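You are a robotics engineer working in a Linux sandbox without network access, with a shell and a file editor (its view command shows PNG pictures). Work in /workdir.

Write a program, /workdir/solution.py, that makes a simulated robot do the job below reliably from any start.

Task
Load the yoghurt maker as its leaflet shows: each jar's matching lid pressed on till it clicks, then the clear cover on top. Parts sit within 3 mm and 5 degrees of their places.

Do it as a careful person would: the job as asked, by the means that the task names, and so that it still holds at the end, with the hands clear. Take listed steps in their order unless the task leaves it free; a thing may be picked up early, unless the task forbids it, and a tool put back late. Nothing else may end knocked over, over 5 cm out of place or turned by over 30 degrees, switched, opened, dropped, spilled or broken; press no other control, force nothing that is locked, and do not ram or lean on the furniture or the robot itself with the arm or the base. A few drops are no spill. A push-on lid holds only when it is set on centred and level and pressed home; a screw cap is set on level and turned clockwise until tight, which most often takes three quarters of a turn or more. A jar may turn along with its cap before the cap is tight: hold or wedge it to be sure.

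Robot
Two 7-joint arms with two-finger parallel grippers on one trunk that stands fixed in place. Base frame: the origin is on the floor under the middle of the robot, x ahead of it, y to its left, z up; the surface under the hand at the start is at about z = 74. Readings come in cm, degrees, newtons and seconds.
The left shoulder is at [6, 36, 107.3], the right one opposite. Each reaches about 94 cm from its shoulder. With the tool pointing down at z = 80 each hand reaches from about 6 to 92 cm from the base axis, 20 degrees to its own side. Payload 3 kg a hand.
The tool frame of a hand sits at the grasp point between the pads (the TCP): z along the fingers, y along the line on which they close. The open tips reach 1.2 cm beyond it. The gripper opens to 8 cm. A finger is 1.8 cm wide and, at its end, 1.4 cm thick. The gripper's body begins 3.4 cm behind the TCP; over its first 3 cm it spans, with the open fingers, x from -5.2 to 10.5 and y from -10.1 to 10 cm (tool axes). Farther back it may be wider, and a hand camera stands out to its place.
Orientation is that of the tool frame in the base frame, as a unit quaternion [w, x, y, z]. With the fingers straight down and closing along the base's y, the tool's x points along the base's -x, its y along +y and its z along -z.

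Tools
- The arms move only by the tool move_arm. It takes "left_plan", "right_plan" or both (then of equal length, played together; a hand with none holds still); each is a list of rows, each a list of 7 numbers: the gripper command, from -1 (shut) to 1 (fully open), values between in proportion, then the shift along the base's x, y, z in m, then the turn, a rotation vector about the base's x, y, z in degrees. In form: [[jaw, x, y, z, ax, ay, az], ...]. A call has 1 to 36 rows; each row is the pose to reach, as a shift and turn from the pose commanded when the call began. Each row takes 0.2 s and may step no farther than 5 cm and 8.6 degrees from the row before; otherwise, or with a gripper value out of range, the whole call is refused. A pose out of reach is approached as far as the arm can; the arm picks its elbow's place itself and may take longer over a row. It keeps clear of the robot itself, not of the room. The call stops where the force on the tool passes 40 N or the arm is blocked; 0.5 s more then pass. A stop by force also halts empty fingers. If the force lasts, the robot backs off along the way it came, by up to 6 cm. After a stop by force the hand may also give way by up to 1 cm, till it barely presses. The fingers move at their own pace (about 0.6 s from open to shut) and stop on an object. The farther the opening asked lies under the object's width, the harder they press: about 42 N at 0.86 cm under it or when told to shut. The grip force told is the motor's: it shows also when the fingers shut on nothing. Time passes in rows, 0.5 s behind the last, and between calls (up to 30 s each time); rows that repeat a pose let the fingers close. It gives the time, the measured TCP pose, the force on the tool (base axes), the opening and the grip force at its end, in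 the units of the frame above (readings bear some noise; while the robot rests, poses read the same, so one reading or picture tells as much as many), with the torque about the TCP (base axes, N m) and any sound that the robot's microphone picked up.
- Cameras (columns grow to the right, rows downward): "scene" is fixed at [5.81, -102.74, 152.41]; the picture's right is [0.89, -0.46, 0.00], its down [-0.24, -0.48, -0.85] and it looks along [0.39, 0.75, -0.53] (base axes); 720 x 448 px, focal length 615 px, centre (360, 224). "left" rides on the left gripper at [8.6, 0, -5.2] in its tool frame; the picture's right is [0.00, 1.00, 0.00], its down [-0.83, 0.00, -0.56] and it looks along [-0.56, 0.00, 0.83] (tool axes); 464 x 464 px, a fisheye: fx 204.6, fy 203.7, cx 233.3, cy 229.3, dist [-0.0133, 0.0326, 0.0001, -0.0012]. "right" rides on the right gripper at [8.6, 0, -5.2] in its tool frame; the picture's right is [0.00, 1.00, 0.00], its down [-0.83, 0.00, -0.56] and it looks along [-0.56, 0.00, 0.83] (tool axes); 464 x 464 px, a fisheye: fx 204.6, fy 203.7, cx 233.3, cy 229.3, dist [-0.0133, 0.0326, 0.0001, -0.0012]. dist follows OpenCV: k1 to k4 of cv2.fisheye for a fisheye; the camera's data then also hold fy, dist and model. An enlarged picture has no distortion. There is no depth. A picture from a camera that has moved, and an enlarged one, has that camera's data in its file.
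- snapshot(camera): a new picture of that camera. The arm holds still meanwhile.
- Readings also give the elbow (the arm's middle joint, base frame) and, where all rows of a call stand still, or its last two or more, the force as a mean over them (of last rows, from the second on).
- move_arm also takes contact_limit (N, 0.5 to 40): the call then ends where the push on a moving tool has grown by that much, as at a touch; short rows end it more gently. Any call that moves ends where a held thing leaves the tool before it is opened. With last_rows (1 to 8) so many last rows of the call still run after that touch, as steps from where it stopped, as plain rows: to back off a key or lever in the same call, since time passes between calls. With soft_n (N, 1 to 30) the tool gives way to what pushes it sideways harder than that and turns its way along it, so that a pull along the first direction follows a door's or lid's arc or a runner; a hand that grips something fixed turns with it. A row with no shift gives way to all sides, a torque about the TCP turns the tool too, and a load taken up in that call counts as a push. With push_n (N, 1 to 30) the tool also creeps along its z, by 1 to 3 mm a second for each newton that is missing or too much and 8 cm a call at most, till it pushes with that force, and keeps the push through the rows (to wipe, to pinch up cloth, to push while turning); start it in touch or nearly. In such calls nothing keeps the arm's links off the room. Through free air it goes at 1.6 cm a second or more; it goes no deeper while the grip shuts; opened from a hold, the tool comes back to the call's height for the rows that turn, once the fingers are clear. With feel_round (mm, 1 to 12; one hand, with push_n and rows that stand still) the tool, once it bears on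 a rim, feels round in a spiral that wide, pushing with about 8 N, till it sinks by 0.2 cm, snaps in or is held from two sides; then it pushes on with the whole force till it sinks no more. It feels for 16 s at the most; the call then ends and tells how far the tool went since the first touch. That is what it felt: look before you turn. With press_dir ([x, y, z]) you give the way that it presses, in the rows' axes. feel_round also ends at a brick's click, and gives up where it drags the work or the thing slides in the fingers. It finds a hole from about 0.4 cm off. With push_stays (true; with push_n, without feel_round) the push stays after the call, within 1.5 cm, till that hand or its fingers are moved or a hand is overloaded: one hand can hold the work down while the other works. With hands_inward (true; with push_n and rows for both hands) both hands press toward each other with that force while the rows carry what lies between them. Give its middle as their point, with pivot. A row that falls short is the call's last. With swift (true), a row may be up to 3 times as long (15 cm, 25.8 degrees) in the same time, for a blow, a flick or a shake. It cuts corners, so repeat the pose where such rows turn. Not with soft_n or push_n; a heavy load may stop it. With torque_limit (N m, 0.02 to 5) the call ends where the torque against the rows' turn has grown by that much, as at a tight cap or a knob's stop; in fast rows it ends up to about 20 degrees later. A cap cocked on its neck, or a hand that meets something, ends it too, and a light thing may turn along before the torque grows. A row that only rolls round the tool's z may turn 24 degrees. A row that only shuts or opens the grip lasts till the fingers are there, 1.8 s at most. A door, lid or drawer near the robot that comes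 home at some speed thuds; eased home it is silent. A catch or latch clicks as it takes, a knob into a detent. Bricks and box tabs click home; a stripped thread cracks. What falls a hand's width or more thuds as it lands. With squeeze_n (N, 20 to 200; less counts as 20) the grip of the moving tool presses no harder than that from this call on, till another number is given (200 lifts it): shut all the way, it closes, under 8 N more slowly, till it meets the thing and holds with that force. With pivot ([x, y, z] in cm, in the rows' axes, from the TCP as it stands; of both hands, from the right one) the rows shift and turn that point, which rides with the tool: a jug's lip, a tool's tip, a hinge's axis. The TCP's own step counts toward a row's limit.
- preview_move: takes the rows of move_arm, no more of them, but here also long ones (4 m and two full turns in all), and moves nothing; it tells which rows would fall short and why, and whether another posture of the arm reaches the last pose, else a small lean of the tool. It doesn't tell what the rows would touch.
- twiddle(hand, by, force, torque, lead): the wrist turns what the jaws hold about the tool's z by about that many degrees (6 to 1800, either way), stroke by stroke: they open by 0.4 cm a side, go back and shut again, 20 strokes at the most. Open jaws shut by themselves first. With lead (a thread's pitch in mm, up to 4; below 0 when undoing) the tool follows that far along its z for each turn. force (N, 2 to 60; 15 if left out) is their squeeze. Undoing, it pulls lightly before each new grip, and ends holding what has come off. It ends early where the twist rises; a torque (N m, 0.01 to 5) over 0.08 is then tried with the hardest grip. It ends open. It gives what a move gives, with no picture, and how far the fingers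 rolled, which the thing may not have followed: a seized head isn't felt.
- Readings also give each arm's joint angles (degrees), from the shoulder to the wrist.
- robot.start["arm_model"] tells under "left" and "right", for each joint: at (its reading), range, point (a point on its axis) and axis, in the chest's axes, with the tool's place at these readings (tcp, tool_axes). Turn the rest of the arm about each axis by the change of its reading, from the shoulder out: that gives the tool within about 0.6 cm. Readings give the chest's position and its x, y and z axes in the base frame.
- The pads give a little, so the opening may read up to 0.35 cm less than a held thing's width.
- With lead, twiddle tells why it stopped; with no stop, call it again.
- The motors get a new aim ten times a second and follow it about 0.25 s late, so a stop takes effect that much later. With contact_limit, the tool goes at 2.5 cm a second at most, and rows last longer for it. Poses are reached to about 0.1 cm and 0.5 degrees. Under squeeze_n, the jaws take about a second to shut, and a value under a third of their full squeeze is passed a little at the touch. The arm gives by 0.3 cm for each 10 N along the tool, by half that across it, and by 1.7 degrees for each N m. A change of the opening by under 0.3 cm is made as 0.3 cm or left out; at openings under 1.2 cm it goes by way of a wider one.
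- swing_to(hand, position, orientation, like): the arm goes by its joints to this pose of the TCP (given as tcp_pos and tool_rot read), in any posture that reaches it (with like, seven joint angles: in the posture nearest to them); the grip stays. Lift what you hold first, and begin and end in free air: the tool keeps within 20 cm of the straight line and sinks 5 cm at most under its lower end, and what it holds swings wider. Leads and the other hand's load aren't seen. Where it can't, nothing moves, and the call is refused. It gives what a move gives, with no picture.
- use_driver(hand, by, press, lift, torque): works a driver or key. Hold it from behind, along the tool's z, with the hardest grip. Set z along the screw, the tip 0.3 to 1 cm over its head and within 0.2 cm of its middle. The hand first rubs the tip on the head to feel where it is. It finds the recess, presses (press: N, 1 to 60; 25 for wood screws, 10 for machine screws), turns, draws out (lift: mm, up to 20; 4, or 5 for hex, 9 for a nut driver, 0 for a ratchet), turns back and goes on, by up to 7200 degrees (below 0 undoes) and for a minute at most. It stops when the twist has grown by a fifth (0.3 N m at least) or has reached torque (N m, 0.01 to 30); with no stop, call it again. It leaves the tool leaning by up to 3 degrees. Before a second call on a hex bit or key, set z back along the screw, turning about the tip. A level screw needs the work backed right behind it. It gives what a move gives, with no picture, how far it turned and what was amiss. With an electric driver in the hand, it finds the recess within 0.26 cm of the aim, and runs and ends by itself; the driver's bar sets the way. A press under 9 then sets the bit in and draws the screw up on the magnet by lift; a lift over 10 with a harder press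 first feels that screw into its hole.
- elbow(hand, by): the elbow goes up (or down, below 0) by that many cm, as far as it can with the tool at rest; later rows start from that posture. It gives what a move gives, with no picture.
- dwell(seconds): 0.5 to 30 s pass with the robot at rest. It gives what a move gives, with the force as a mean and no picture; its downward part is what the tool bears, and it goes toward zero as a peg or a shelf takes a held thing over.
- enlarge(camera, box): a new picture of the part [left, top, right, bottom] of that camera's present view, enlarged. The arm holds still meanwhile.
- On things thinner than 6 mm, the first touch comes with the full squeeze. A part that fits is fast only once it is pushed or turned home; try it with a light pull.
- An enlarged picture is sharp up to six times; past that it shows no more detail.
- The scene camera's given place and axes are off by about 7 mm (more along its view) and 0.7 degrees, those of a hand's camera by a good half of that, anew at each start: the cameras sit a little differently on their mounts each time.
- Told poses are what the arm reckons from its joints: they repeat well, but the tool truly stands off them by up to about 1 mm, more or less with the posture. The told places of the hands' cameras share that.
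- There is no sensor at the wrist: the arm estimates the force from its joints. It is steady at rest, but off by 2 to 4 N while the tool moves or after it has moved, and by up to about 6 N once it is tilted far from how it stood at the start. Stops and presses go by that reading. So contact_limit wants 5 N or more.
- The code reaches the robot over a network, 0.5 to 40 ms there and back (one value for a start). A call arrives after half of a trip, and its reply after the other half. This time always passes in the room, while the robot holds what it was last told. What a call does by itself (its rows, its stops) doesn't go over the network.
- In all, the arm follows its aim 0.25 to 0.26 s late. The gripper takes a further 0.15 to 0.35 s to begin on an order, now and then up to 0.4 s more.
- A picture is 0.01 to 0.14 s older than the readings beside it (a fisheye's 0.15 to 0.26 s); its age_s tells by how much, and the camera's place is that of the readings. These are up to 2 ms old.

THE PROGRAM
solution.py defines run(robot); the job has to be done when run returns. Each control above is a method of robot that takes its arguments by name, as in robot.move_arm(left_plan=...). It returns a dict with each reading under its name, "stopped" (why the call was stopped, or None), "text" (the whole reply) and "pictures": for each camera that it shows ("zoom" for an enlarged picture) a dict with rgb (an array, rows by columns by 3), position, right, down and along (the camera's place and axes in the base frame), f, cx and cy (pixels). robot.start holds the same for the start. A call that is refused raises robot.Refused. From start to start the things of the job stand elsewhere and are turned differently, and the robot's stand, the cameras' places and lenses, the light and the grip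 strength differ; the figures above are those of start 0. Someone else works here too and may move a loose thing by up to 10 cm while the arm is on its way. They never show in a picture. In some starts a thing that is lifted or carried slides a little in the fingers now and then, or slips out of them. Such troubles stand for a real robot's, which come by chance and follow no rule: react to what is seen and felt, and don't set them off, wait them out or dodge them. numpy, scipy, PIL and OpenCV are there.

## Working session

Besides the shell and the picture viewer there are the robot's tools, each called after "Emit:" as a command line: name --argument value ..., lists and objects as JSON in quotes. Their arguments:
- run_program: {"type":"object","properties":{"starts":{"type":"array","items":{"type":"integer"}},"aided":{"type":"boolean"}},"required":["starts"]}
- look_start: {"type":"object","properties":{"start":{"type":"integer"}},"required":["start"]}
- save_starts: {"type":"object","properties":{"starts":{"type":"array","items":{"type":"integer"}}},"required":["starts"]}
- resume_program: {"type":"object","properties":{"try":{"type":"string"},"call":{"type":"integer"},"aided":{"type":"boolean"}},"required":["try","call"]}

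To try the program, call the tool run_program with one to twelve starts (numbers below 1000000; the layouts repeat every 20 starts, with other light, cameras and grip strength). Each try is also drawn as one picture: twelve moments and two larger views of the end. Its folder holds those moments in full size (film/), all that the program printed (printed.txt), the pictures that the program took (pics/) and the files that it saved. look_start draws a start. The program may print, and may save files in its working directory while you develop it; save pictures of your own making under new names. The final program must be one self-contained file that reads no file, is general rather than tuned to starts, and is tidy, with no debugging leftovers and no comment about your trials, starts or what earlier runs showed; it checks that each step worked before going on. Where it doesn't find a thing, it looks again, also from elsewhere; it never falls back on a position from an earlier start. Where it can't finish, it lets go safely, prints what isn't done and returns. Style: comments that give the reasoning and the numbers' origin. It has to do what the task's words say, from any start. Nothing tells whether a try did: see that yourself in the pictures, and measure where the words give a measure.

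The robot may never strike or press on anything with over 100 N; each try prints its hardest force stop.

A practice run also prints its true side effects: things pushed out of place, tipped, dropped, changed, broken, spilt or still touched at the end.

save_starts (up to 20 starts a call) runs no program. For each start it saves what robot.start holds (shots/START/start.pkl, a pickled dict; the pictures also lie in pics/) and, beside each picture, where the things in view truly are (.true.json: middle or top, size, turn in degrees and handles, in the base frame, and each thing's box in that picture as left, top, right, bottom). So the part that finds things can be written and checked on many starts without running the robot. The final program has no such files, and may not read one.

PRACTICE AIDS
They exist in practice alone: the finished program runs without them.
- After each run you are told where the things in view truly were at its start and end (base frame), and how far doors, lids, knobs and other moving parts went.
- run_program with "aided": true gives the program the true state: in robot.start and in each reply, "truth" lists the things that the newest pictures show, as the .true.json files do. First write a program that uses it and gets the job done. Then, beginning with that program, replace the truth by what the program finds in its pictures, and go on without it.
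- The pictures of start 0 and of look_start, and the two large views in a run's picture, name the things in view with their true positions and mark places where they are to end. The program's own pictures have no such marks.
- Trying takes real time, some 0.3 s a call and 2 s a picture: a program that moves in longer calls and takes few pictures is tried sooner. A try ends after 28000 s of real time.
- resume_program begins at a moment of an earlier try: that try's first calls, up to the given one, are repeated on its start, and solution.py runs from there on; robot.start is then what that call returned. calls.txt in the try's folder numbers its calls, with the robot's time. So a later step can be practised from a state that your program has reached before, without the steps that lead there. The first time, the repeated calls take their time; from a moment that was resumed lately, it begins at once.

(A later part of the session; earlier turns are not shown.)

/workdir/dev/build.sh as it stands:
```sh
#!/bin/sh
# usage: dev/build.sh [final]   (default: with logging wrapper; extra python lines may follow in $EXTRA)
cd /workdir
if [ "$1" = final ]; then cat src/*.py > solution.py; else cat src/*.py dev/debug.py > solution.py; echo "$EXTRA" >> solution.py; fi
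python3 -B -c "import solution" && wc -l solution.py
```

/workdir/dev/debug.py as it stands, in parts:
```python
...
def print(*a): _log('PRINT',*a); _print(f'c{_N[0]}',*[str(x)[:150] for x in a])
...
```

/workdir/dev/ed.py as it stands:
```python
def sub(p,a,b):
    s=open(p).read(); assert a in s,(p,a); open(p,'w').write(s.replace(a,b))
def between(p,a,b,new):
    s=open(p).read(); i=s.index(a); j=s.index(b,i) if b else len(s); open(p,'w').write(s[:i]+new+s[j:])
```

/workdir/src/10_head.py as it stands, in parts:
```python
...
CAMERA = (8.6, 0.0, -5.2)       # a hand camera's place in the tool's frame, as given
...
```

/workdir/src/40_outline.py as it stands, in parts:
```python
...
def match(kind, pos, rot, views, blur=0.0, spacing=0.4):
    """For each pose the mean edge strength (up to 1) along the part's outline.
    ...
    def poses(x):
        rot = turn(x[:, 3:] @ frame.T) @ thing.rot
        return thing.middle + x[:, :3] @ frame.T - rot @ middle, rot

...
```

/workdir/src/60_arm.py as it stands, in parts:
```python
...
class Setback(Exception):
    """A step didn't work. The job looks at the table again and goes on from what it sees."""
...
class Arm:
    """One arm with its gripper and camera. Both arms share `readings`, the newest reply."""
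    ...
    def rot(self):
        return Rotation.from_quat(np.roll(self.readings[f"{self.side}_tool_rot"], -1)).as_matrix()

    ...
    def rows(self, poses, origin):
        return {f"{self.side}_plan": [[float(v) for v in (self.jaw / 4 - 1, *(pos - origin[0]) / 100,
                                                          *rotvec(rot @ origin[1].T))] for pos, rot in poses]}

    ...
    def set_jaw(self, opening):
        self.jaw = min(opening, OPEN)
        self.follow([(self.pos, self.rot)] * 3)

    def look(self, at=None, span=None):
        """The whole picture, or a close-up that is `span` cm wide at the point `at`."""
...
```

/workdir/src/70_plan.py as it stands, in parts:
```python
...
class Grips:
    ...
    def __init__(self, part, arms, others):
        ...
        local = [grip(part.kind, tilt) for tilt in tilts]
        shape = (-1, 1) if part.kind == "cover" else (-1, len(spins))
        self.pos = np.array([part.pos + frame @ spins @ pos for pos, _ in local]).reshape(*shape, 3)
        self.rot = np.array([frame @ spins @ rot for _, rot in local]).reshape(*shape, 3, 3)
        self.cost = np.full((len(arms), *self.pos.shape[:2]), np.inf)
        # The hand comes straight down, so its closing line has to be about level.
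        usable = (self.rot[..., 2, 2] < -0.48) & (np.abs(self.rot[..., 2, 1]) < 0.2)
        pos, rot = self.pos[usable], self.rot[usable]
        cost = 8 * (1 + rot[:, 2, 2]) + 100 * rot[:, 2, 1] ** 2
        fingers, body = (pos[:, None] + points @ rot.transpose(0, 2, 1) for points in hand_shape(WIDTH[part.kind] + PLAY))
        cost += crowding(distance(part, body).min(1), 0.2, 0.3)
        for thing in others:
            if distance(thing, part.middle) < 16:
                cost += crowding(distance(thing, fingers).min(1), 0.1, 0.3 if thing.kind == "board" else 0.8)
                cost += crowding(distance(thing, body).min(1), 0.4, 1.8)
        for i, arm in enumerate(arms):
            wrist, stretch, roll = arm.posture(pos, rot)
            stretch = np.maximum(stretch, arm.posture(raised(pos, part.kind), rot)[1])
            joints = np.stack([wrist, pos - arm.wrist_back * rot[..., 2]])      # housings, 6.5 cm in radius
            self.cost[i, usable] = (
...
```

```bash
cd /workdir; for a in "3 396 406" "12 68 79" "18 70 80" "8 396 408"; do set -- $a; echo "== $1"; dev/lg 016_start$1 $2 $3 210; done
```

```text
== 3
c398 p94 t534 standing <green lid [ 49.46 -36.82 74.96] lean 19.6 yaw 175.1 s0.62>
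c400 p94 t538 TRUTH green jar lid [49.20, -37.00, 75.50] -138.00 19
c400 p94 t538 take <hold <green lid [-0.92 -0. 1.54] lean 154.8 yaw 65.3 s0.69> gap 5.48 F43.4>
c401 p94 t540 TRUTH green jar lid [49.20, -37.00, 88.10] -137.00 20
c402 p94 t547 TRUTH green jar lid [77.80, 4.60, 88.00] 14.00 1
c403 p95 t547 measure None <green lid [-0.96 -0.01 1.57] lean 155.3 yaw 65.2 s0.77> <green lid [77.78 4.63 87.32] lean 0.6 yaw -32.8 s0.77> 5.48
c404 p96 t547 standing <green seated jar [77.96 4.63 77.43] lean 0.0 yaw 0.0 s0.31>
c404 p96 t547 PRINT Looking again: the place for the green lid isn't where it was
c405 p96 t549 TRUTH green jar lid [77.90, 4.70, 91.00] 14.00 1
c406 p96 t555 TRUTH green jar lid [49.20, -36.90, 88.20] -137.00 19
== 12
c68 p18 t92 standing <white jar [71.31 33.51 75.2 ] lean 0.0 yaw 0.0 s0.63>
c68 p18 t92 look_closely <white jar [71.31 33.51 75.2 ] lean 0.0 yaw 0.0 s0.63>
c69 p18 t92 confirmed <carry left white jar [71.31 33.51 79.4 ] [ 0. -0. 0.] -> [72.92 4.09 81.56] [-30. -0. 0.] c0.6>
c72 p19 t95 standing <white jar [71.3 33.49 75.2 ] lean 0.0 yaw 0.0 s0.64>
c74 p19 t100 TRUTH white yoghurt jar [71.20, 33.60, 78.30] 40.00 0
c74 p19 t100 take <hold <white jar [-0.03 0. 4.19] lean 180.0 yaw 180.0 s0.63> gap 5.18 F39.1>
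c75 p19 t102 TRUTH white yoghurt jar [71.30, 33.60, 90.10] 40.00 0
c76 p19 t104 reply move_arm stopped in row 6 (left hand): the held thing left the tool; the commanded pose is now the []
c76 p19 t104 TRUTH white yoghurt jar [71.60, 22.90, 78.30] 21.00 0
c76 p19 t104 TRUTH green yoghurt jar [68.40, 18.60, 78.30] 82.00 0
c76 p19 t104 PRINT Looking again: stopped in row 6 (left hand): the held thing left the tool; the commanded pose is now the measured one
== 18
c71 p18 t95 standing <white jar [51.92 46.15 75.2 ] lean 0.0 yaw 0.0 s0.67>
c71 p18 t95 look_closely <white jar [51.92 46.15 75.2 ] lean 0.0 yaw 0.0 s0.67>
c72 p18 t95 confirmed <carry left white jar [51.92 46.15 79.4 ] [10. -0. 0.] -> [57.26 19.91 81.62] [-20. -0. 0.] c0.6>
c75 p19 t98 standing <white jar [51.88 46.18 75.2 ] lean 0.0 yaw 0.0 s0.66>
c77 p19 t103 take <hold <white jar [-0.04 -0. 4.21] lean 179.9 yaw -170.1 s0.67> gap 5.19 F38.3>
c78 p19 t105 reply move_arm stopped in row 5 (left hand): the held thing left the tool; the commanded pose is now the []
c78 p19 t105 TRUTH white yoghurt jar [52.20, 45.50, 78.30] -7.00 0
c78 p19 t105 PRINT Looking again: stopped in row 5 (left hand): the held thing left the tool; the commanded pose is now the measured one
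== 8
c397 p96 t515 refine <cover [76.32 -9.01 75.2 ] lean 0.0 yaw 99.8 s0.65> [76.32 -9.01 82.3 ]
c397 p96 t515 standing <cover [76.32 -9.01 75.2 ] lean 0.0 yaw 99.8 s0.65>
c397 p96 t515 refine <cover [76.35 -9.02 75.16] lean 0.3 yaw 99.8 s0.65> [76.31 -9.02 82.26]
c397 p96 t515 look_closely <cover [76.32 -9.01 75.2 ] lean 0.0 yaw 99.8 s0.65>
c398 p96 t515 confirmed <carry left cover [76.47 -9.1 82.47] [-30. 25. -0.] -> [76.3 18.15 86.5 ] [-26. 25. 0.] c1.9>
c402 p97 t520 refine <cover [76.38 -9. 75.2 ] lean 0.0 yaw 99.8 s0.55> [76.38 -9. 82.3 ]
c402 p97 t520 standing <cover [76.38 -9. 75.2 ] lean 0.0 yaw 99.8 s0.55>
c404 p97 t523 take <hold <cover [ 3.28 -0.01 6.53] lean 154.9 yaw 53.0 s0.65> gap 2.71 F37.7>
c405 p97 t525 reply move_arm stopped in row 4 (left hand): the held thing left the tool; the commanded pose is now the []
c405 p97 t525 TRUTH clear cover [76.70, -8.80, 79.10] -78.00 0
c405 p97 t525 PRINT Looking again: stopped in row 4 (left hand): the held thing left the tool; the commanded pose is now the measured one
```

```bash
cd /workdir && for s in 3 12 18 8 17 19 6; do echo "== $s"; grep -n "take_stock" runs/016_start$s/log.txt | tail -n +2 | sed 's/  */ /g; s/lean 0.0 yaw 0.0 //g' | cut -c1-700; tail -1 runs/016_start$s/log.txt; done; for s in 7 10 16 15 0; do tail -1 runs/016_start$s/log.txt; done
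```

```text
== 3
303:c464 p110 t627 take_stock None [<cover [ 70.96 -23.52 75.2 ] lean 0.0 yaw 94.6 s0.61>, <green lid [ 49.41 -36.86 74.64] lean 19.0 yaw -111.6 s0.71>] missing []
c529 p124 t716 cpu 44.97 elbow 44.60
== 12
43:c127 p33 t157 take_stock None [<cover [ 62.2 -28.02 75.2 ] lean 0.0 yaw 77.9 s0.61>, <green lid [52.58 -4.96 75.2 ] s0.83>, <white lid [47.96 13.77 75.2 ] s0.82>, <pink lid [ 44.14 -23.55 75.2 ] s0.82>, <white lid [ 48.6 -13.17 75.2 ] s0.82>, <pink lid [47.68 5.27 75.2 ] s0.80>, <pink jar [52.71 22.38 75.2 ] s0.61>, <green jar [68.38 18.52 75.2 ] s0.56>, <green jar [81.71 22.91 75.2 ] s0.54>, <pink jar [51.98 29.99 75.2 ] s0.49>, <green lid [ 38.26 -35.53 74. ] s0.61>, <white jar [83.6 12.42 76.46] lean 87.5 yaw 83.4 s0.45>, <white jar [71.53 22.75 75.3 ] lean 0.3 yaw -13.7 s0.43>] missing []
c511 p122 t687 cpu 59.42 elbow 42.01
== 18
44:c131 p33 t160 take_stock None [<cover [ 58.9 -15.12 75.2 ] lean 0.0 yaw 97.3 s0.62>, <pink lid [38.94 11.24 75.2 ] s0.86>, <white lid [34. 20.06 75.2 ] s0.86>, <green lid [40.02 2.81 75.2 ] s0.83>, <green jar [35.2 28.64 75.2 ] s0.62>, <white lid [34.71 -5.12 75.2 ] s0.78>, <pink lid [ 37.27 -14.95 75.2 ] s0.77>, <pink jar [36.77 37.59 75.2 ] s0.57>, <green lid [ 38.53 -24.12 75.2 ] s0.73>, <pink jar [47.42 30.7 75.2 ] s0.55>, <white jar [52.15 45.53 75.2 ] s0.54>, <white jar [58.8 30.17 75.2 ] s0.45>, <green jar [64.83 34.91 76.53] lean 89.5 yaw -84.7 s0.58>] missing []
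c528 p123 t697 cpu 46.11 elbow 41.88
== 8
319:c459 p111 t585 take_stock None [<cover [76.71 -8.71 75.2 ] lean 0.0 yaw 102.3 s0.61>] missing []
c495 p118 t633 cpu 33.46 elbow 43.01
== 17
102:c202 p51 t258 take_stock None [<cover [75.92 -6.37 75.2 ] lean 0.0 yaw 101.5 s0.58>, <pink lid [55.88 18.85 75.2 ] s0.81>, <green lid [55.76 10.08 75.2 ] s0.78>, <pink lid [55.15 -8.19 75.2 ] s0.77>, <white lid [49.51 25.66 75.2 ] s0.76>, <white lid [59.63 1.71 75.2 ] s0.75>, <green jar [50.46 41.38 75.2 ] s0.58>, <pink jar [64.56 38.68 75.2 ] s0.54>, <green lid [ 65.66 -21.31 74.99] lean 22.2 yaw -115.3 s0.59>, <white jar [72.31 38.77 75.43] lean 1.3 yaw -17.5 s0.45>] missing []
c499 p118 t655 cpu 52.67 elbow 44.81
== 19
299:c455 p109 t573 take_stock None [<cover [ 49.28 -13.86 75.2 ] lean 0.0 yaw 78.7 s0.58>] missing []
c491 p116 t620 cpu 30.95 elbow 43.51
== 6
36:c123 p33 t144 take_stock None [<cover [ 82.56 -14.44 75.2 ] lean 0.0 yaw 103.7 s0.58>, <white lid [52.91 21.54 75.2 ] s0.86>, <pink lid [50.31 29.62 75.2 ] s0.83>, <white lid [57.02 -9.28 75.2 ] s0.82>, <pink lid [68.99 -9.96 75.2 ] s0.81>, <pink jar [58.26 34.81 75.2 ] s0.62>, <green jar [75.32 39.01 75.2 ] s0.61>, <white jar [64.12 43.63 75.2 ] s0.61>, <white jar [60.1 11.34 75.2 ] s0.59>, <green lid [ 67.19 -27.52 75.2 ] s0.76>, <green lid [57.72 3.42 75.2 ] s0.75>, <pink jar [66.65 33.27 75.2 ] s0.56>, <green jar [68.24 24.97 75.2 ] s0.50>] missing []
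c510 p124 t649 cpu 34.70 elbow 41.90
c449 p104 t602 cpu 36.10 elbow 42.90
c429 p101 t580 cpu 34.67 elbow 43.50
c432 p101 t571 cpu 32.05 elbow 40.88
c429 p101 t593 cpu 33.37 elbow 43.70
c427 p101 t573 cpu 31.90 elbow 45.61
```

```bash
cd /workdir && cat dev/show.py; python3 dev/show.py 016_start3 "[94,95,113,114]" 4; grep -h "seated jar" runs/016_start*/log.txt | sed 's/.* s\(0\.[0-9]*\)>/\1/' | sort | uniq -c | head -12 | tr '\n' ' '; dev/lg 016_start3 470 495 150 | grep -v TRUTH
```

```text
from lib import *
V,m,F=load_run(sys.argv[1]); I=eval(sys.argv[2]); n=int(sys.argv[3]) if len(sys.argv)>3 else 3
tile([bgr(V[i],min(1,3/n),1.2) for i in I],n,'dev/a.png')
      1 0.31       1 0.40       1 0.47       1 0.48       1 0.49       1 0.51       1 0.52       1 0.53       2 0.54       2 0.55       2 0.56       9 0.57 c473 p112 t638 standing <green lid [ 49.29 -37.08 75.2 ] lean 0.0 yaw -111.6 s0.33>
c473 p112 t638 hunt <lid [ 49.44 -36.86 74.84] lean 19.2 yaw -87.4 s0.77>
c473 p112 t638 look_closely <green lid [ 49.44 -36.86 74.84] lean 19.2 yaw -87.4 s0.77>
c474 p112 t638 confirmed <carry right green lid [ 49.13 -37.47 76.4 ] [-102. -3. 6.] -> [77.82 4.68 84.23] [40. 15. -0.] c4.7>
c477 p113 t642 standing <green lid [ 49.38 -36.89 74.84] lean 19.2 yaw -87.4 s0.77>
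c479 p113 t646 take <hold <green lid [0.57 0. 1.62] lean 165.2 yaw 167.7 s0.77> gap 5.42 F44.2>
c482 p114 t654 measure None <green lid [0.55 0. 1.61] lean 164.7 yaw 167.6 s0.83> <green lid [77.75 4.62 87.54] lean 0.6 yaw 52.1 s0.83> 5.42
c483 p115 t654 standing <green seated jar [77.8 4.71 77.43] lean 0.0 yaw 0.0 s0.54>
c483 p115 t654 aim <green lid [77.8 4.71 82.53] lean 0.0 yaw 0.0 s0.00>
c486 p115 t661 reply move_arm stopped in row 21 (right hand): the force on the tool changed by as much as was asked; the []
c486 p115 t661 lower None <green lid [77.93 4.73 82.61] lean 0.2 yaw 52.1 s0.83> [78.01 4.81 84.31] 5.42
c489 p116 t664 standing <green lid [77.94 4.74 82.53] lean 0.0 yaw 0.0 s0.72>
c490 p116 t664 confirmed <carry right green lid [77.93 4.82 84.27] [40. 20. 0.] -> [77.93 4.82 84.27] [40. 20. 0.] c2.6>
c492 p117 t666 standing <green lid [77.98 4.79 82.53] lean 0.0 yaw 0.0 s0.67>
c495 p117 t674 reply move_arm stopped in row 27 (right hand): the force on the tool changed by as much as was asked; the [heard: snap]
c495 p117 t674 press True
```

View /workdir/dev/a.png

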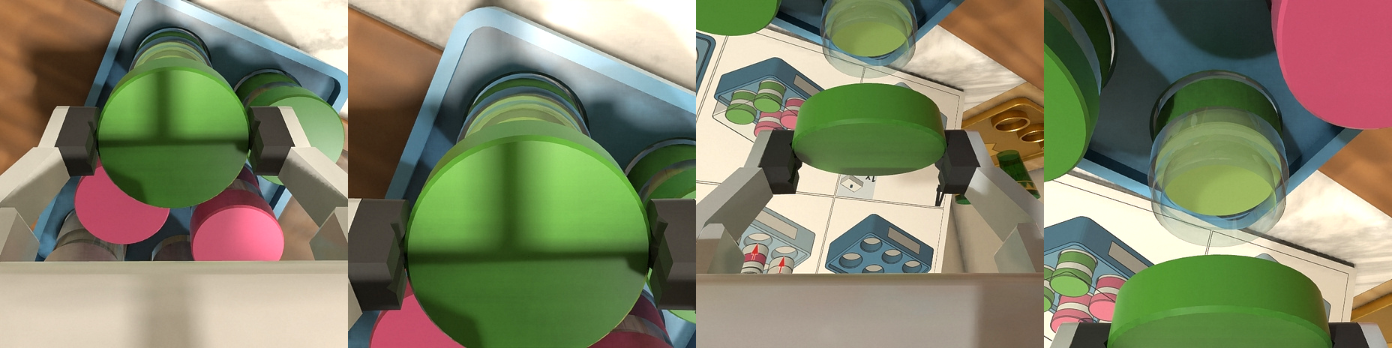

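```bash
cd /workdir && cat > /tmp/e3.py <<'EOF'
import sys; sys.path.insert(0,'dev')
from ed import *
sub('src/70_plan.py','''        cost = 8 * (1 + rot[:, 2, 2]) + 100 * rot[:, 2, 1] ** 2
''','''        cost = 8 * (1 + rot[:, 2, 2]) + 100 * rot[:, 2, 1] ** 2
        if part.kind == "lid" and part.lean < 1:    # it hides its jar from a camera that is right over it
            cost += np.maximum(7.5 - np.linalg.norm((rot @ CAMERA)[:, :2], axis=1), 0)
''')
EOF
python3 /tmp/e3.py; cat > dev/drops.py <<'EOF'
# ---- injected drops (development only)
_D=dict(rows=None,n=0,P=dict(jar=.3,lid=.3,cover=.5),MAX=5,lo=3,hi=24)
_tk=take
def take(c):
    h=_tk(c); r=_D.setdefault('rng',np.random.default_rng(int(c.arm.first_view.rgb.sum())%100000))
    _D['rows']=int(r.integers(_D['lo'],_D['hi'])) if r.random()<_D['P'][c.part.kind] and _D['n']<_D['MAX'] and not _D.get('last') else None
    _D['last']=False
    return h
_fl=Arm.follow
def _follow(s,poses,**o):
    if _D['rows'] is None or o or _S['job'].hold is None or s.jaw>0: 
        if o: _D['rows']=None
        return _fl(s,poses,**o)
    k=_D['rows']
    if k>=len(poses): _D['rows']-=len(poses); return _fl(s,poses)
    _D.update(rows=None,n=_D['n']+1,last=True); org=s.pos,s.rot; key=s.side+'_plan'
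    a=s.rows(poses[:k],org)[key]; s.jaw=8.0; b=s.rows((poses+poses[-1:]*3)[k:k+3],org)[key]
    s.readings.update(s.robot.move_arm(**{key:a+b})); s.set_jaw(0); s.look()
    raise Setback('DROP '+_S['job'].hold.part.name)
Arm.follow=_follow
EOF
EXTRA="$(cat dev/drops.py)
PATIENCE=6" dev/build.sh
```

```text
1638 solution.py
```

Emit:
run_program --starts '[21,22,24,25,26,29,31,33,34,35]' --aided true

```text
start 21: the program ran to its end; ended at 1017 s after 700 calls; force stops 0; side effects: none; picture: runs/017_start21/film.png
truly, at the start (base frame, cm): yoghurt maker middle [71.8, 6.9, 77.5], turned -81.0 degrees; white yoghurt jar middle [77.1, 43.0, 78.3], turned -156.0 degrees; white yoghurt jar middle [78.5, 26.9, 78.3], turned -81.0 degrees; pink yoghurt jar middle [52.2, 38.3, 78.3], turned 61.0 degrees; pink yoghurt jar middle [68.8, 25.3, 78.3], turned -84.0 degrees; green yoghurt jar middle [74.7, 34.3, 78.3], turned -174.0 degrees; green yoghurt jar middle [51.7, 27.0, 78.3], turned 16.0 degrees; clear cover middle [76.0, -19.0, 79.1], turned -81.0 degrees; white jar lid middle [57.9, -10.1, 75.8], turned -81.0 degrees; white jar lid middle [48.1, 18.4, 75.8], turned -94.0 degrees; pink jar lid middle [59.2, -18.5, 75.8], turned -81.0 degrees; pink jar lid middle [48.4, 6.2, 75.8], turned -107.0 degrees; green jar lid middle [57.9, -32.5, 75.8], turned -15.0 degrees; green jar lid middle [60.0, -0.8, 75.8], turned -167.0 degrees; long wooden board middle [64.9, 5.7, 74.6], turned -81.0 degrees; green tea glass middle [92.9, 44.8, 78.3], turned -81.0 degrees
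truly, at the end (base frame, cm): yoghurt maker middle [71.9, 6.8, 77.5], turned -80.0 degrees; white yoghurt jar middle [74.4, 14.8, 80.5], turned 93.0 degrees; white yoghurt jar middle [66.9, 13.5, 80.5], turned -139.0 degrees; pink yoghurt jar middle [75.6, 7.4, 80.5], turned -85.0 degrees; pink yoghurt jar middle [67.9, 5.1, 81.1], turned -21.0 degrees; green yoghurt jar middle [69.4, -1.3, 80.5], turned -174.0 degrees; green yoghurt jar middle [76.8, 0.0, 80.5], turned 26.0 degrees; clear cover middle [76.0, -19.0, 79.1], turned -81.0 degrees; white jar lid middle [57.9, -10.1, 75.8], turned -81.0 degrees; white jar lid middle [48.1, 18.4, 75.8], turned -94.0 degrees; pink jar lid middle [59.2, -18.5, 75.8], turned -81.0 degrees; pink jar lid middle [48.4, 6.2, 75.8], turned -107.0 degrees; green jar lid middle [57.9, -32.5, 75.8], turned -15.0 degrees; green jar lid middle [60.0, -0.8, 75.8], turned -167.0 degrees
c101 Looking again: DROP pink jar
c198 Looking again: DROP white jar
c320 Looking again: DROP pink jar
c442 Looking again: no jar that is due was found where it can be gripped
c527 Looking again: no jar that is due was found where it can be gripped
c612 Looking again: no jar that is due was found where it can be gripped
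c700 Not done: the pink jar isn't in its place; the green lid isn't in its place; the pink lid isn't in its place; the white lid isn't in its place; the gr

start 22: the program ran to its end; ended at 1182 s after 878 calls; force stops 0; side effects: none; picture: runs/017_start22/film.png
truly, at the start (base frame, cm): yoghurt maker middle [68.0, 5.9, 77.5], turned -78.0 degrees; white yoghurt jar middle [70.6, 41.7, 78.3], turned 178.0 degrees; white yoghurt jar middle [74.9, 29.5, 77.8], turned -67.0 degrees; pink yoghurt jar middle [45.8, 38.6, 78.3], turned 40.0 degrees; pink yoghurt jar middle [57.1, 20.7, 78.3], turned -161.0 degrees; green yoghurt jar middle [62.3, 31.9, 78.3], turned -138.0 degrees; green yoghurt jar middle [47.4, 21.8, 78.3], turned -78.0 degrees; clear cover middle [73.4, -19.7, 79.1], turned -78.0 degrees; white jar lid middle [57.0, -11.6, 75.8], turned 132.0 degrees; white jar lid middle [47.9, -12.6, 75.8], turned 78.0 degrees; pink jar lid middle [60.6, -18.9, 75.8], turned -169.0 degrees; pink jar lid middle [54.1, 5.5, 75.8], turned -171.0 degrees; green jar lid middle [52.7, -32.1, 75.8], turned -105.0 degrees; green jar lid middle [53.1, -3.4, 75.8], turned -78.0 degrees; long wooden board middle [61.1, 4.4, 74.6], turned -78.0 degrees
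truly, at the end (base frame, cm): yoghurt maker middle [68.0, 5.9, 77.5], turned -78.0 degrees; white yoghurt jar middle [70.1, 14.0, 80.5], turned 138.0 degrees; white yoghurt jar middle [62.8, 12.5, 80.5], turned 39.0 degrees; pink yoghurt jar middle [71.7, 6.7, 80.5], turned -29.0 degrees; pink yoghurt jar middle [64.3, 5.1, 80.5], turned -172.0 degrees; green yoghurt jar middle [65.9, -2.2, 80.5], turned -139.0 degrees; green yoghurt jar middle [73.2, -0.7, 80.5], turned -87.0 degrees; clear cover middle [73.5, -19.7, 79.1], turned -78.0 degrees; white jar lid middle [62.8, 12.5, 83.2], turned 163.0 degrees; white jar lid middle [70.1, 14.0, 83.2], turned 98.0 degrees; pink jar lid middle [71.7, 6.7, 83.2], turned 142.0 degrees; pink jar lid middle [74.7, 3.1, 82.1], turned -179.0 degrees; green jar lid middle [65.9, -2.2, 83.2], turned -105.0 degrees; green jar lid middle [73.2, -0.7, 83.2], turned -58.0 degrees
c82 Looking again: DROP green jar
c249 Looking again: DROP white jar
c352 Looking again: DROP white jar
c486 Looking again: DROP pink lid
c705 Looking again: no lid that is due was found where it can be gripped
c789 Looking again: no lid that is due was found where it can be gripped
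c875 Looking again: no lid that is due was found where it can be gripped
c878 Not done: the pink lid isn't in its place; the cover isn't in its place

start 24: the program ran to its end; ended at 966 s after 654 calls; force stops 1, the hardest at 77 N; side effects: none; picture: runs/017_start24/film.png
truly, at the start (base frame, cm): yoghurt maker middle [73.8, 12.3, 77.5], turned -82.0 degrees; white yoghurt jar middle [65.1, 48.7, 78.3], turned -166.0 degrees; white yoghurt jar middle [76.1, 29.6, 78.3], turned 103.0 degrees; pink yoghurt jar middle [63.0, 39.1, 78.3], turned 175.0 degrees; pink yoghurt jar middle [68.0, 30.4, 78.3], turned -82.0 degrees; green yoghurt jar middle [77.1, 40.4, 78.3], turned -58.0 degrees; green yoghurt jar middle [59.3, 29.2, 78.3], turned -82.0 degrees; clear cover middle [77.4, -13.6, 79.1], turned -82.0 degrees; white jar lid middle [59.4, -4.3, 75.8], turned -82.0 degrees; white jar lid middle [49.8, 24.8, 75.8], turned 170.0 degrees; pink jar lid middle [54.6, -16.0, 75.8], turned -168.0 degrees; pink jar lid middle [54.4, 12.5, 75.8], turned -163.0 degrees; green jar lid middle [60.1, -26.6, 75.8], turned 46.0 degrees; green jar lid middle [58.3, 4.1, 75.8], turned -82.0 degrees; long wooden board middle [66.8, 11.4, 74.6], turned -82.0 degrees; red napkin middle [97.6, -16.1, 76.5], its own corners [[101.0, -6.3, 74.2], [95.0, -13.5, 74.1], [97.8, -27.5, 74.1], [102.4, -11.4, 74.1]], 17% lying open
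truly, at the end (base frame, cm): yoghurt maker middle [73.8, 12.3, 77.5], turned -82.0 degrees; white yoghurt jar middle [76.6, 20.2, 80.5], turned 125.0 degrees; white yoghurt jar middle [69.1, 19.2, 80.5], turned 103.0 degrees; pink yoghurt jar middle [52.6, 39.2, 77.8], turned -1.0 degrees; pink yoghurt jar middle [77.6, 12.8, 80.5], turned -51.0 degrees; green yoghurt jar middle [69.8, 12.6, 81.2], turned -139.0 degrees; green yoghurt jar middle [79.3, 4.5, 81.2], turned -118.0 degrees; clear cover middle [77.4, -13.6, 79.1], turned -82.0 degrees; white jar lid middle [59.4, -4.3, 75.8], turned -82.0 degrees; white jar lid middle [49.8, 24.8, 75.8], turned 170.0 degrees; pink jar lid middle [54.6, -16.0, 75.8], turned -168.0 degrees; pink jar lid middle [54.4, 12.5, 75.8], turned -163.0 degrees; green jar lid middle [60.1, -26.6, 75.8], turned 46.0 degrees; green jar lid middle [58.3, 4.1, 75.8], turned -82.0 degrees
c79 Looking again: DROP green jar
c155 Looking again: the left hand can't get where it should
c309 Looking again: DROP pink jar
c409 Looking again: stopped in row 4 (left hand): the force on the tool passed its limit at 77 N (the readings are from after the stop); the commanded pose
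c519 Looking again: DROP pink jar
c645 Looking again: the place for the pink jar isn't where it was
c654 Not done: the green jar isn't in its place; the green jar isn't in its place; the pink jar isn't in its place; the green lid isn't in its place; the p

start 25: the program ran to its end; ended at 826 s after 660 calls; force stops 0; side effects: raib jar0 was dropped, not set down; raib jar4 was dropped, not set down; raib jar1 was dropped, not set down; picture: runs/017_start25/film.png
truly, at the start (base frame, cm): yoghurt maker middle [60.4, -4.9, 77.5], turned -96.0 degrees; white yoghurt jar middle [59.2, 26.2, 78.3], turned 6.0 degrees; white yoghurt jar middle [37.9, 0.4, 78.3], turned 94.0 degrees; pink yoghurt jar middle [51.5, 23.7, 78.3], turned -96.0 degrees; pink yoghurt jar middle [59.3, 14.0, 78.3], turned -96.0 degrees; green yoghurt jar middle [69.0, 21.8, 78.3], turned -96.0 degrees; green yoghurt jar middle [41.5, 23.0, 78.3], turned 84.0 degrees; clear cover middle [57.5, -31.0, 79.1], turned -96.0 degrees; white jar lid middle [36.6, -14.5, 75.8], turned -88.0 degrees; white jar lid middle [45.3, 15.6, 75.8], turned -94.0 degrees; pink jar lid middle [43.0, -24.6, 75.8], turned 27.0 degrees; pink jar lid middle [46.5, 0.7, 75.8], turned 44.0 degrees; green jar lid middle [42.0, -37.6, 75.8], turned -82.0 degrees; green jar lid middle [45.6, -9.7, 75.8], turned -50.0 degrees; red napkin middle [76.5, -38.4, 76.5], its own corners [[82.2, -29.8, 74.2], [74.6, -35.2, 74.1], [73.9, -49.5, 74.1], [82.3, -35.0, 74.1]], 17% lying open; long wooden board middle [53.5, -4.2, 74.6], turned -96.0 degrees
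truly, at the end (base frame, cm): yoghurt maker middle [60.4, -4.9, 77.5], turned -96.0 degrees; white yoghurt jar middle [57.5, 3.0, 80.5], turned -44.0 degrees; white yoghurt jar middle [65.0, 2.1, 80.5], turned 76.0 degrees; pink yoghurt jar middle [64.2, -5.3, 80.5], turned -136.0 degrees; pink yoghurt jar middle [56.7, -4.5, 80.5], turned -87.0 degrees; green yoghurt jar middle [63.4, -12.9, 80.5], turned 179.0 degrees; green yoghurt jar middle [56.3, -12.9, 81.3], turned 65.0 degrees; clear cover middle [57.5, -31.0, 79.1], turned -96.0 degrees; white jar lid middle [36.6, -14.5, 75.8], turned -88.0 degrees; white jar lid middle [45.3, 15.6, 75.8], turned -94.0 degrees; pink jar lid middle [43.0, -24.6, 75.8], turned 27.0 degrees; pink jar lid middle [46.5, 0.7, 75.8], turned 44.0 degrees; green jar lid middle [42.0, -37.6, 75.8], turned -82.0 degrees; green jar lid middle [45.6, -9.7, 75.8], turned -50.0 degrees; crank knob middle [62.0, -54.4, 75.7], turned -96.0 degrees
c77 Looking again: DROP white jar
c200 Looking again: DROP green jar
c296 Looking again: DROP white jar
c397 Looking again: DROP pink jar
c468 Looking again: stopped in row 4 (left hand): the held thing left the tool; the commanded pose is now the measured one
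c541 Looking again: DROP green jar
c605 Looking again: no part that is due can be gripped and brought to its place
c660 Not done: the green jar isn't in its place; the white lid isn't in its place; the pink lid isn't in its place; the green lid isn't in its place; the w

start 26: the program ran to its end; ended at 893 s after 696 calls; force stops 0; side effects: none; picture: runs/017_start26/film.png
truly, at the start (base frame, cm): yoghurt maker middle [76.4, 11.0, 77.5], turned -76.0 degrees; white yoghurt jar middle [64.1, 43.7, 78.3], turned -27.0 degrees; white yoghurt jar middle [60.1, 11.3, 78.3], turned -69.0 degrees; pink yoghurt jar middle [58.3, 34.8, 78.3], turned -76.0 degrees; pink yoghurt jar middle [66.7, 33.3, 78.3], turned 97.0 degrees; green yoghurt jar middle [75.4, 39.0, 78.3], turned -76.0 degrees; green yoghurt jar middle [60.4, 26.3, 78.3], turned -76.0 degrees; clear cover middle [82.7, -14.5, 79.1], turned -76.0 degrees; white jar lid middle [57.0, -9.3, 75.8], turned 22.0 degrees; white jar lid middle [52.9, 21.6, 75.8], turned -157.0 degrees; pink jar lid middle [69.0, -10.0, 75.8], turned -165.0 degrees; pink jar lid middle [50.3, 29.7, 75.8], turned -113.0 degrees; green jar lid middle [67.2, -27.6, 75.8], turned -166.0 degrees; green jar lid middle [57.7, 3.4, 75.8], turned -162.0 degrees; long wooden board middle [69.6, 9.3, 74.6], turned -76.0 degrees; red napkin middle [102.9, -14.4, 76.5], its own corners [[105.2, -4.3, 74.2], [100.0, -12.1, 74.1], [104.4, -25.7, 74.1], [107.2, -9.2, 74.1]], 17% lying open
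truly, at the end (base frame, cm): yoghurt maker middle [76.4, 11.0, 77.5], turned -76.0 degrees; white yoghurt jar middle [71.0, 17.4, 80.5], turned -30.0 degrees; white yoghurt jar middle [78.3, 19.2, 80.5], turned -48.0 degrees; pink yoghurt jar middle [80.1, 11.8, 80.5], turned -113.0 degrees; pink yoghurt jar middle [93.6, 17.3, 76.6], turned -176.0 degrees; green yoghurt jar middle [74.5, 2.7, 80.5], turned -66.0 degrees; green yoghurt jar middle [81.8, 4.5, 80.5], turned -136.0 degrees; clear cover middle [82.7, -14.5, 79.1], turned -76.0 degrees; white jar lid middle [57.0, -9.3, 75.8], turned 22.0 degrees; white jar lid middle [52.9, 21.6, 75.8], turned -157.0 degrees; pink jar lid middle [69.0, -10.0, 75.8], turned -165.0 degrees; pink jar lid middle [50.3, 29.7, 75.8], turned -113.0 degrees; green jar lid middle [67.2, -27.6, 75.8], turned -166.0 degrees; green jar lid middle [57.7, 3.4, 75.8], turned -162.0 degrees
c105 Looking again: DROP pink jar
c213 Looking again: the left hand can't get where it should
c329 Looking again: the pink jar isn't where it was
c397 Looking again: the white jar isn't where it was
c474 Looking again: DROP white jar
c529 Looking again: no jar that is due was found where it can be gripped
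c583 Looking again: no jar that is due was found where it can be gripped
c639 Looking again: no jar that is due was found where it can be gripped
c696 Not done: the pink jar isn't in its place; the green lid isn't in its place; the pink lid isn't in its place; the white lid isn't in its place; the gr

start 29: the program ran to its end; ended at 656 s after 452 calls; force stops 3, the hardest at 77 N; side effects: none; picture: runs/017_start29/film.png
truly, at the start (base frame, cm): yoghurt maker middle [63.6, -9.7, 77.5], turned -94.0 degrees; white yoghurt jar middle [44.3, 21.4, 78.3], turned -36.0 degrees; white yoghurt jar middle [72.9, 6.7, 78.3], turned 179.0 degrees; pink yoghurt jar middle [56.9, 22.1, 78.3], turned -93.0 degrees; pink yoghurt jar middle [61.4, 13.6, 78.3], turned -152.0 degrees; green yoghurt jar middle [71.2, 17.3, 78.3], turned -94.0 degrees; green yoghurt jar middle [50.2, 11.0, 78.3], turned -34.0 degrees; clear cover middle [61.7, -35.9, 79.1], turned -94.0 degrees; white jar lid middle [46.1, -23.0, 75.8], turned -94.0 degrees; white jar lid middle [41.3, 8.7, 75.8], turned 149.0 degrees; pink jar lid middle [41.8, -31.6, 75.8], turned -71.0 degrees; pink jar lid middle [41.6, -1.2, 75.8], turned 142.0 degrees; green jar lid middle [40.7, -42.1, 75.8], turned -47.0 degrees; green jar lid middle [42.5, -14.4, 75.8], turned 99.0 degrees; long wooden board middle [56.6, -9.2, 74.6], turned -94.0 degrees; red napkin middle [81.0, -42.6, 76.5], its own corners [[86.3, -33.7, 74.2], [78.9, -39.5, 74.1], [78.8, -53.8, 74.1], [86.6, -39.0, 74.1]], 17% lying open
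truly, at the end (base frame, cm): yoghurt maker middle [63.6, -9.8, 77.5], turned -94.0 degrees; white yoghurt jar middle [67.9, -2.6, 80.5], turned -45.0 degrees; white yoghurt jar middle [71.4, 6.2, 78.3], turned 176.0 degrees; pink yoghurt jar middle [56.9, 22.1, 78.3], turned -93.0 degrees; pink yoghurt jar middle [67.3, -10.0, 80.5], turned -93.0 degrees; green yoghurt jar middle [66.8, -17.5, 80.5], turned -124.0 degrees; green yoghurt jar middle [58.9, -5.4, 82.3], turned -39.0 degrees; clear cover middle [61.7, -35.9, 79.1], turned -94.0 degrees; white jar lid middle [46.1, -23.0, 75.8], turned -94.0 degrees; white jar lid middle [41.3, 8.7, 75.8], turned 149.0 degrees; pink jar lid middle [41.8, -31.6, 75.8], turned -71.0 degrees; pink jar lid middle [41.6, -1.2, 75.8], turned 142.0 degrees; green jar lid middle [40.7, -42.1, 75.8], turned -47.0 degrees; green jar lid middle [42.5, -14.4, 75.8], turned 99.0 degrees
c128 Looking again: DROP green jar
c232 Looking again: stopped in row 4 (left hand): the force on the tool passed its limit at 48 N (the readings are from after the stop); the commanded pose
c312 Looking again: stopped in row 4 (left hand): the force on the tool passed its limit at 55 N (the readings are from after the stop); the commanded pose
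c388 Looking again: stopped in row 4 (right hand): the force on the tool passed its limit at 77 N (the readings are from after the stop); the commanded pos
c452 Not done: the white jar isn't in its place; the pink jar isn't in its place; the green jar isn't in its place; the white lid isn't in its place; the p

start 31: the program ran to its end; ended at 721 s after 535 calls; force stops 0; side effects: none; picture: runs/017_start31/film.png
truly, at the start (base frame, cm): yoghurt maker middle [73.7, -3.5, 77.5], turned -93.0 degrees; white yoghurt jar middle [68.0, 32.0, 78.3], turned 5.0 degrees; white yoghurt jar middle [62.5, 17.3, 78.3], turned -74.0 degrees; pink yoghurt jar middle [71.6, 23.3, 78.3], turned -123.0 degrees; pink yoghurt jar middle [83.3, 13.8, 78.3], turned -165.0 degrees; green yoghurt jar middle [80.6, 23.7, 78.3], turned -93.0 degrees; green yoghurt jar middle [53.7, 19.3, 78.3], turned -153.0 degrees; clear cover middle [72.5, -29.7, 79.1], turned -93.0 degrees; white jar lid middle [59.7, -20.6, 75.8], turned -146.0 degrees; white jar lid middle [57.8, 8.3, 75.8], turned -93.0 degrees; pink jar lid middle [49.4, -26.5, 75.8], turned 16.0 degrees; pink jar lid middle [57.4, -0.2, 75.8], turned -93.0 degrees; green jar lid middle [50.9, -36.7, 75.8], turned -17.0 degrees; green jar lid middle [60.8, -9.8, 75.8], turned -1.0 degrees; crank knob middle [78.4, -52.8, 75.7], turned -93.0 degrees; long wooden board middle [66.7, -3.2, 74.6], turned -93.0 degrees
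truly, at the end (base frame, cm): yoghurt maker middle [73.2, -3.2, 77.5], turned -91.0 degrees; white yoghurt jar middle [77.1, 4.3, 80.5], turned -4.0 degrees; white yoghurt jar middle [69.6, 4.4, 80.5], turned -82.0 degrees; pink yoghurt jar middle [77.1, -3.3, 80.5], turned -170.0 degrees; pink yoghurt jar middle [69.9, -4.0, 81.2], turned -138.0 degrees; green yoghurt jar middle [69.4, -10.7, 80.5], turned -116.0 degrees; green yoghurt jar middle [76.9, -10.8, 80.5], turned -131.0 degrees; clear cover middle [72.5, -29.7, 79.1], turned -93.0 degrees; white jar lid middle [59.7, -20.6, 75.8], turned -146.0 degrees; white jar lid middle [57.8, 8.3, 75.8], turned -93.0 degrees; pink jar lid middle [49.4, -26.5, 75.8], turned 16.0 degrees; pink jar lid middle [57.4, -0.2, 75.8], turned -93.0 degrees; green jar lid middle [50.9, -36.7, 75.8], turned -17.0 degrees; green jar lid middle [60.8, -9.8, 75.8], turned -1.0 degrees
c179 Looking again: DROP pink jar
c294 Looking again: no jar that is due was found where it can be gripped
c373 Looking again: no jar that is due was found where it can be gripped
c453 Looking again: no jar that is due was found where it can be gripped
c535 Not done: the pink jar isn't in its place; the white lid isn't in its place; the pink lid isn't in its place; the green lid isn't in its place; the wh

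start 33: the program ran to its end; ended at 903 s after 719 calls; force stops 0; side effects: none; picture: runs/017_start33/film.png
truly, at the start (base frame, cm): yoghurt maker middle [58.3, 7.5, 77.5], turned -89.0 degrees; white yoghurt jar middle [37.7, 34.4, 78.3], turned -135.0 degrees; white yoghurt jar middle [65.6, 26.3, 78.3], turned -155.0 degrees; pink yoghurt jar middle [53.4, 39.1, 78.3], turned -114.0 degrees; pink yoghurt jar middle [54.6, 26.1, 78.3], turned -89.0 degrees; green yoghurt jar middle [63.2, 35.1, 78.3], turned -89.0 degrees; green yoghurt jar middle [43.5, 22.3, 78.3], turned 1.0 degrees; clear cover middle [59.0, -18.7, 79.1], turned -89.0 degrees; white jar lid middle [42.2, -7.5, 75.8], turned -89.0 degrees; white jar lid middle [34.9, 19.3, 75.8], turned 145.0 degrees; pink jar lid middle [38.1, -17.3, 75.8], turned 94.0 degrees; pink jar lid middle [35.0, 10.1, 75.8], turned 101.0 degrees; green jar lid middle [46.9, -24.3, 75.8], turned 101.0 degrees; green jar lid middle [42.0, 1.0, 75.8], turned -89.0 degrees; long wooden board middle [51.3, 7.3, 74.6], turned -89.0 degrees
truly, at the end (base frame, cm): yoghurt maker middle [58.3, 7.5, 77.5], turned -88.0 degrees; white yoghurt jar middle [54.4, 15.0, 80.5], turned -95.0 degrees; white yoghurt jar middle [61.9, 15.1, 80.5], turned -174.0 degrees; pink yoghurt jar middle [62.1, 7.7, 80.5], turned -164.0 degrees; pink yoghurt jar middle [54.6, 7.5, 80.5], turned -119.0 degrees; green yoghurt jar middle [54.8, 0.0, 80.5], turned -79.0 degrees; green yoghurt jar middle [62.3, 0.1, 80.5], turned -9.0 degrees; clear cover middle [58.5, 7.5, 83.1], turned -88.0 degrees; white jar lid middle [61.9, 15.1, 83.2], turned -79.0 degrees; white jar lid middle [54.4, 15.0, 83.2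], turned 134.0 degrees; pink jar lid middle [54.6, 7.5, 83.2], turned 114.0 degrees; pink jar lid middle [62.1, 7.7, 83.2], turned 101.0 degrees; green jar lid middle [54.8, 0.0, 83.2], turned 61.0 degrees; green jar lid middle [62.3, 0.1, 83.2], turned -84.0 degrees; crank knob middle [66.6, -41.3, 75.7], turned -89.0 degrees
c82 Looking again: DROP green jar
c208 Looking again: DROP green jar
c309 Looking again: the place for the white jar isn't where it was
c423 Looking again: DROP green lid
c569 Looking again: DROP green lid
c719 Done: six jars, six clicked lids and the cover.

start 34: the program ran to its end; ended at 866 s after 688 calls; force stops 0; side effects: none; picture: runs/017_start34/film.png
truly, at the start (base frame, cm): yoghurt maker middle [63.6, 8.7, 77.5], turned -86.0 degrees; white yoghurt jar middle [56.7, 40.7, 78.3], turned 20.0 degrees; white yoghurt jar middle [70.8, 29.1, 78.3], turned -115.0 degrees; pink yoghurt jar middle [45.9, 42.1, 78.3], turned -2.0 degrees; pink yoghurt jar middle [59.0, 29.8, 78.3], turned -40.0 degrees; green yoghurt jar middle [67.5, 36.5, 78.3], turned -86.0 degrees; green yoghurt jar middle [40.2, 27.0, 78.3], turned -180.0 degrees; clear cover middle [65.2, -17.4, 79.1], turned -86.0 degrees; white jar lid middle [42.3, -7.1, 75.8], turned -10.0 degrees; white jar lid middle [42.8, 19.1, 75.8], turned 142.0 degrees; pink jar lid middle [51.4, -12.7, 75.8], turned -47.0 degrees; pink jar lid middle [41.0, 8.8, 75.8], turned -81.0 degrees; green jar lid middle [46.1, -29.0, 75.8], turned -49.0 degrees; green jar lid middle [47.5, 1.7, 75.8], turned -86.0 degrees; red napkin middle [85.1, -21.6, 76.5], its own corners [[89.1, -12.0, 74.2], [82.6, -18.8, 74.1], [84.6, -32.9, 74.1], [90.2, -17.2,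 74.1]], 17% lying open; long wooden board middle [56.6, 8.3, 74.6], turned -86.0 degrees
truly, at the end (base frame, cm): yoghurt maker middle [63.7, 8.7, 77.5], turned -86.0 degrees; white yoghurt jar middle [67.0, 16.5, 80.5], turned -39.0 degrees; white yoghurt jar middle [59.6, 16.0, 80.5], turned -93.0 degrees; pink yoghurt jar middle [60.0, 8.6, 80.5], turned -62.0 degrees; pink yoghurt jar middle [67.5, 9.0, 80.5], turned -71.0 degrees; green yoghurt jar middle [67.9, 1.4, 80.5], turned -97.0 degrees; green yoghurt jar middle [60.4, 0.9, 80.5], turned 165.0 degrees; clear cover middle [63.7, 8.6, 83.1], turned -86.0 degrees; white jar lid middle [67.0, 16.5, 83.2], turned 10.0 degrees; white jar lid middle [59.6, 16.0, 83.2], turned 122.0 degrees; pink jar lid middle [60.0, 8.6, 83.2], turned -17.0 degrees; pink jar lid middle [67.5, 9.0, 83.2], turned -81.0 degrees; green jar lid middle [60.4, 0.9, 83.2], turned -118.0 degrees; green jar lid middle [67.9, 1.4, 83.2], turned -73.0 degrees
c120 Looking again: the white jar isn't where it was
c218 Looking again: DROP green jar
c365 Looking again: DROP green lid
c601 Looking again: DROP cover
c688 Done: six jars, six clicked lids and the cover.

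start 35: the program ran to its end; ended at 599 s after 439 calls; force stops 0; side effects: none; picture: runs/017_start35/film.png
truly, at the start (base frame, cm): yoghurt maker middle [74.1, 1.8, 77.5], turned -9.0 degrees; white yoghurt jar middle [71.7, 28.6, 78.3], turned 153.0 degrees; white yoghurt jar middle [79.8, 14.7, 78.3], turned -94.0 degrees; pink yoghurt jar middle [62.7, 28.7, 78.3], turned -172.0 degrees; pink yoghurt jar middle [71.1, 15.3, 78.3], turned -94.0 degrees; green yoghurt jar middle [83.1, 23.2, 78.3], turned 141.0 degrees; green yoghurt jar middle [54.8, 21.3, 78.3], turned 149.0 degrees; clear cover middle [71.0, -29.7, 79.1], turned -94.0 degrees; white jar lid middle [64.5, -12.9, 75.8], turned -174.0 degrees; white jar lid middle [54.1, 10.9, 75.8], turned -37.0 degrees; pink jar lid middle [51.3, -24.9, 75.8], turned -154.0 degrees; pink jar lid middle [50.8, 1.9, 75.8], turned -80.0 degrees; green jar lid middle [54.5, -39.1, 75.8], turned 68.0 degrees; green jar lid middle [56.0, -8.3, 75.8], turned -94.0 degrees; long wooden board middle [65.9, -3.0, 74.6], turned -94.0 degrees
truly, at the end (base frame, cm): yoghurt maker middle [74.1, 1.8, 77.5], turned -9.0 degrees; white yoghurt jar middle [67.2, 6.6, 80.5], turned 133.0 degrees; white yoghurt jar middle [66.1, -0.8, 80.5], turned 6.0 degrees; pink yoghurt jar middle [74.7, 5.6, 80.5], turned 178.0 degrees; pink yoghurt jar middle [73.5, -1.9, 80.5], turned -4.0 degrees; green yoghurt jar middle [82.1, 4.3, 80.5], turned -179.0 degrees; green yoghurt jar middle [81.4, -2.7, 81.2], turned 179.0 degrees; clear cover middle [71.0, -29.7, 79.1], turned -94.0 degrees; white jar lid middle [64.5, -12.9, 75.8], turned -174.0 degrees; white jar lid middle [54.1, 10.9, 75.8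], turned -37.0 degrees; pink jar lid middle [51.3, -24.9, 75.8], turned -154.0 degrees; pink jar lid middle [50.8, 1.9, 75.8], turned -80.0 degrees; green jar lid middle [54.5, -39.1, 75.8], turned 68.0 degrees; green jar lid middle [56.0, -8.3, 75.8], turned -94.0 degrees
c127 Looking again: DROP green jar
c279 Looking again: DROP green jar
c333 Looking again: no jar that is due was found where it can be gripped
c385 Looking again: no jar that is due was found where it can be gripped
c439 Not done: the green jar isn't in its place; the green lid isn't in its place; the green lid isn't in its place; the pink lid isn't in its place; the p
```

```bash
cd /workdir; cat > dev/dr.py <<'EOF'
# list of drops: where the hand was, what moved
import sys,re,glob
for f in sorted(glob.glob(f'/workdir/runs/{sys.argv[1]}*/log.txt')):
    L=open(f).read().split('\n'); print('==',f.split('/')[-2])
    for i,l in enumerate(L):
        if 'DROP' in l or ('PRINT' in l and 'left the tool' in l):
            c=int(l.split()[0][1:]); last={}
            for m in L[max(0,i-12):i]:
                g=re.match(r'c(\d+) .*TRUTH (.*?) \[(.*)\] \S+ (\d+)',m)
                if g and int(g[1])>=c-2: last[g[2]+str(round(float(g[3].split(',')[0])/4))+str(round(float(g[3].split(',')[1])/4))]=f"{g[2][0]}{g[2].split()[-1][0]}[{' '.join(f'{float(x):.1f}' for x in g[3].split(','))}]t{g[4]}"
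            print('  ',' '.join(l.split()[:2]),l[-9:],' '.join(last.values()))
EOF
python3 dev/dr.py 017
```

```text
== 017_start21
   c101 p26  pink jar pj[70.3 14.3 82.3]t0
   c198 p50 white jar wj[74.1 24.7 77.8]t90
   c320 p80  pink jar wj[73.9 24.7 77.8]t90 pj[67.7 5.1 81.3]t48
== 017_start22
   c82 p22 green jar gj[73.2 -0.6 80.5]t0
   c249 p64 white jar wj[65.2 27.4 77.8]t90
   c352 p86 white jar wj[49.5 14.8 77.8]t90
   c486 p117  pink lid pl[74.6 3.2 82.1]t105
== 017_start24
   c79 p20 green jar gj[79.3 4.7 81.1]t60
   c309 p77  pink jar pj[66.5 27.1 77.8]t90
   c519 p128  pink jar pj[66.2 34.8 78.3]t180
== 017_start25
   c77 p20 white jar wj[40.7 0.4 78.3]t0
   c200 p50 green jar gj[68.5 18.2 78.3]t0
   c296 p74 white jar wj[59.1 26.4 78.3]t0
   c397 p100  pink jar pj[56.7 -4.5 80.5]t0
   c468 p117 sured one gj[42.1 22.9 78.3]t0
   c541 p135 green jar gj[56.3 -12.9 81.3]t48
== 017_start26
   c105 p28  pink jar pj[79.9 11.1 81.4]t22
   c474 p120 white jar wj[71.0 17.4 80.5]t0
== 017_start29
   c128 p32 green jar gj[59.1 -4.7 82.3]t0
== 017_start31
   c179 p44  pink jar pj[77.5 -3.8 80.5]t0 pj[69.7 -4.4 81.2]t58
== 017_start33
   c82 p20 green jar gj[62.3 0.0 80.5]t0
   c208 p50 green jar gj[54.7 -0.1 80.5]t0
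   c423 p101 green lid gl[62.2 0.0 83.3]t0
   c569 p136 green lid gl[54.7 -0.1 83.3]t0
== 017_start34
   c218 p55 green jar gj[48.7 16.0 78.3]t0
   c365 p91 green lid gl[67.8 1.4 83.3]t0
   c601 p144 ROP cover gj[60.4 0.9 80.5]t1 cc[65.1 -7.1 82.7]t19 gl[60.4 0.8 83.2]t1
== 017_start35
   c127 p32 green jar gj[54.9 21.6 78.3]t0
   c279 p70 green jar wj[67.2 6.6 80.5]t0 gj[82.1 4.3 80.5]t0 gj[81.4 -2.7 81.2]t18
```

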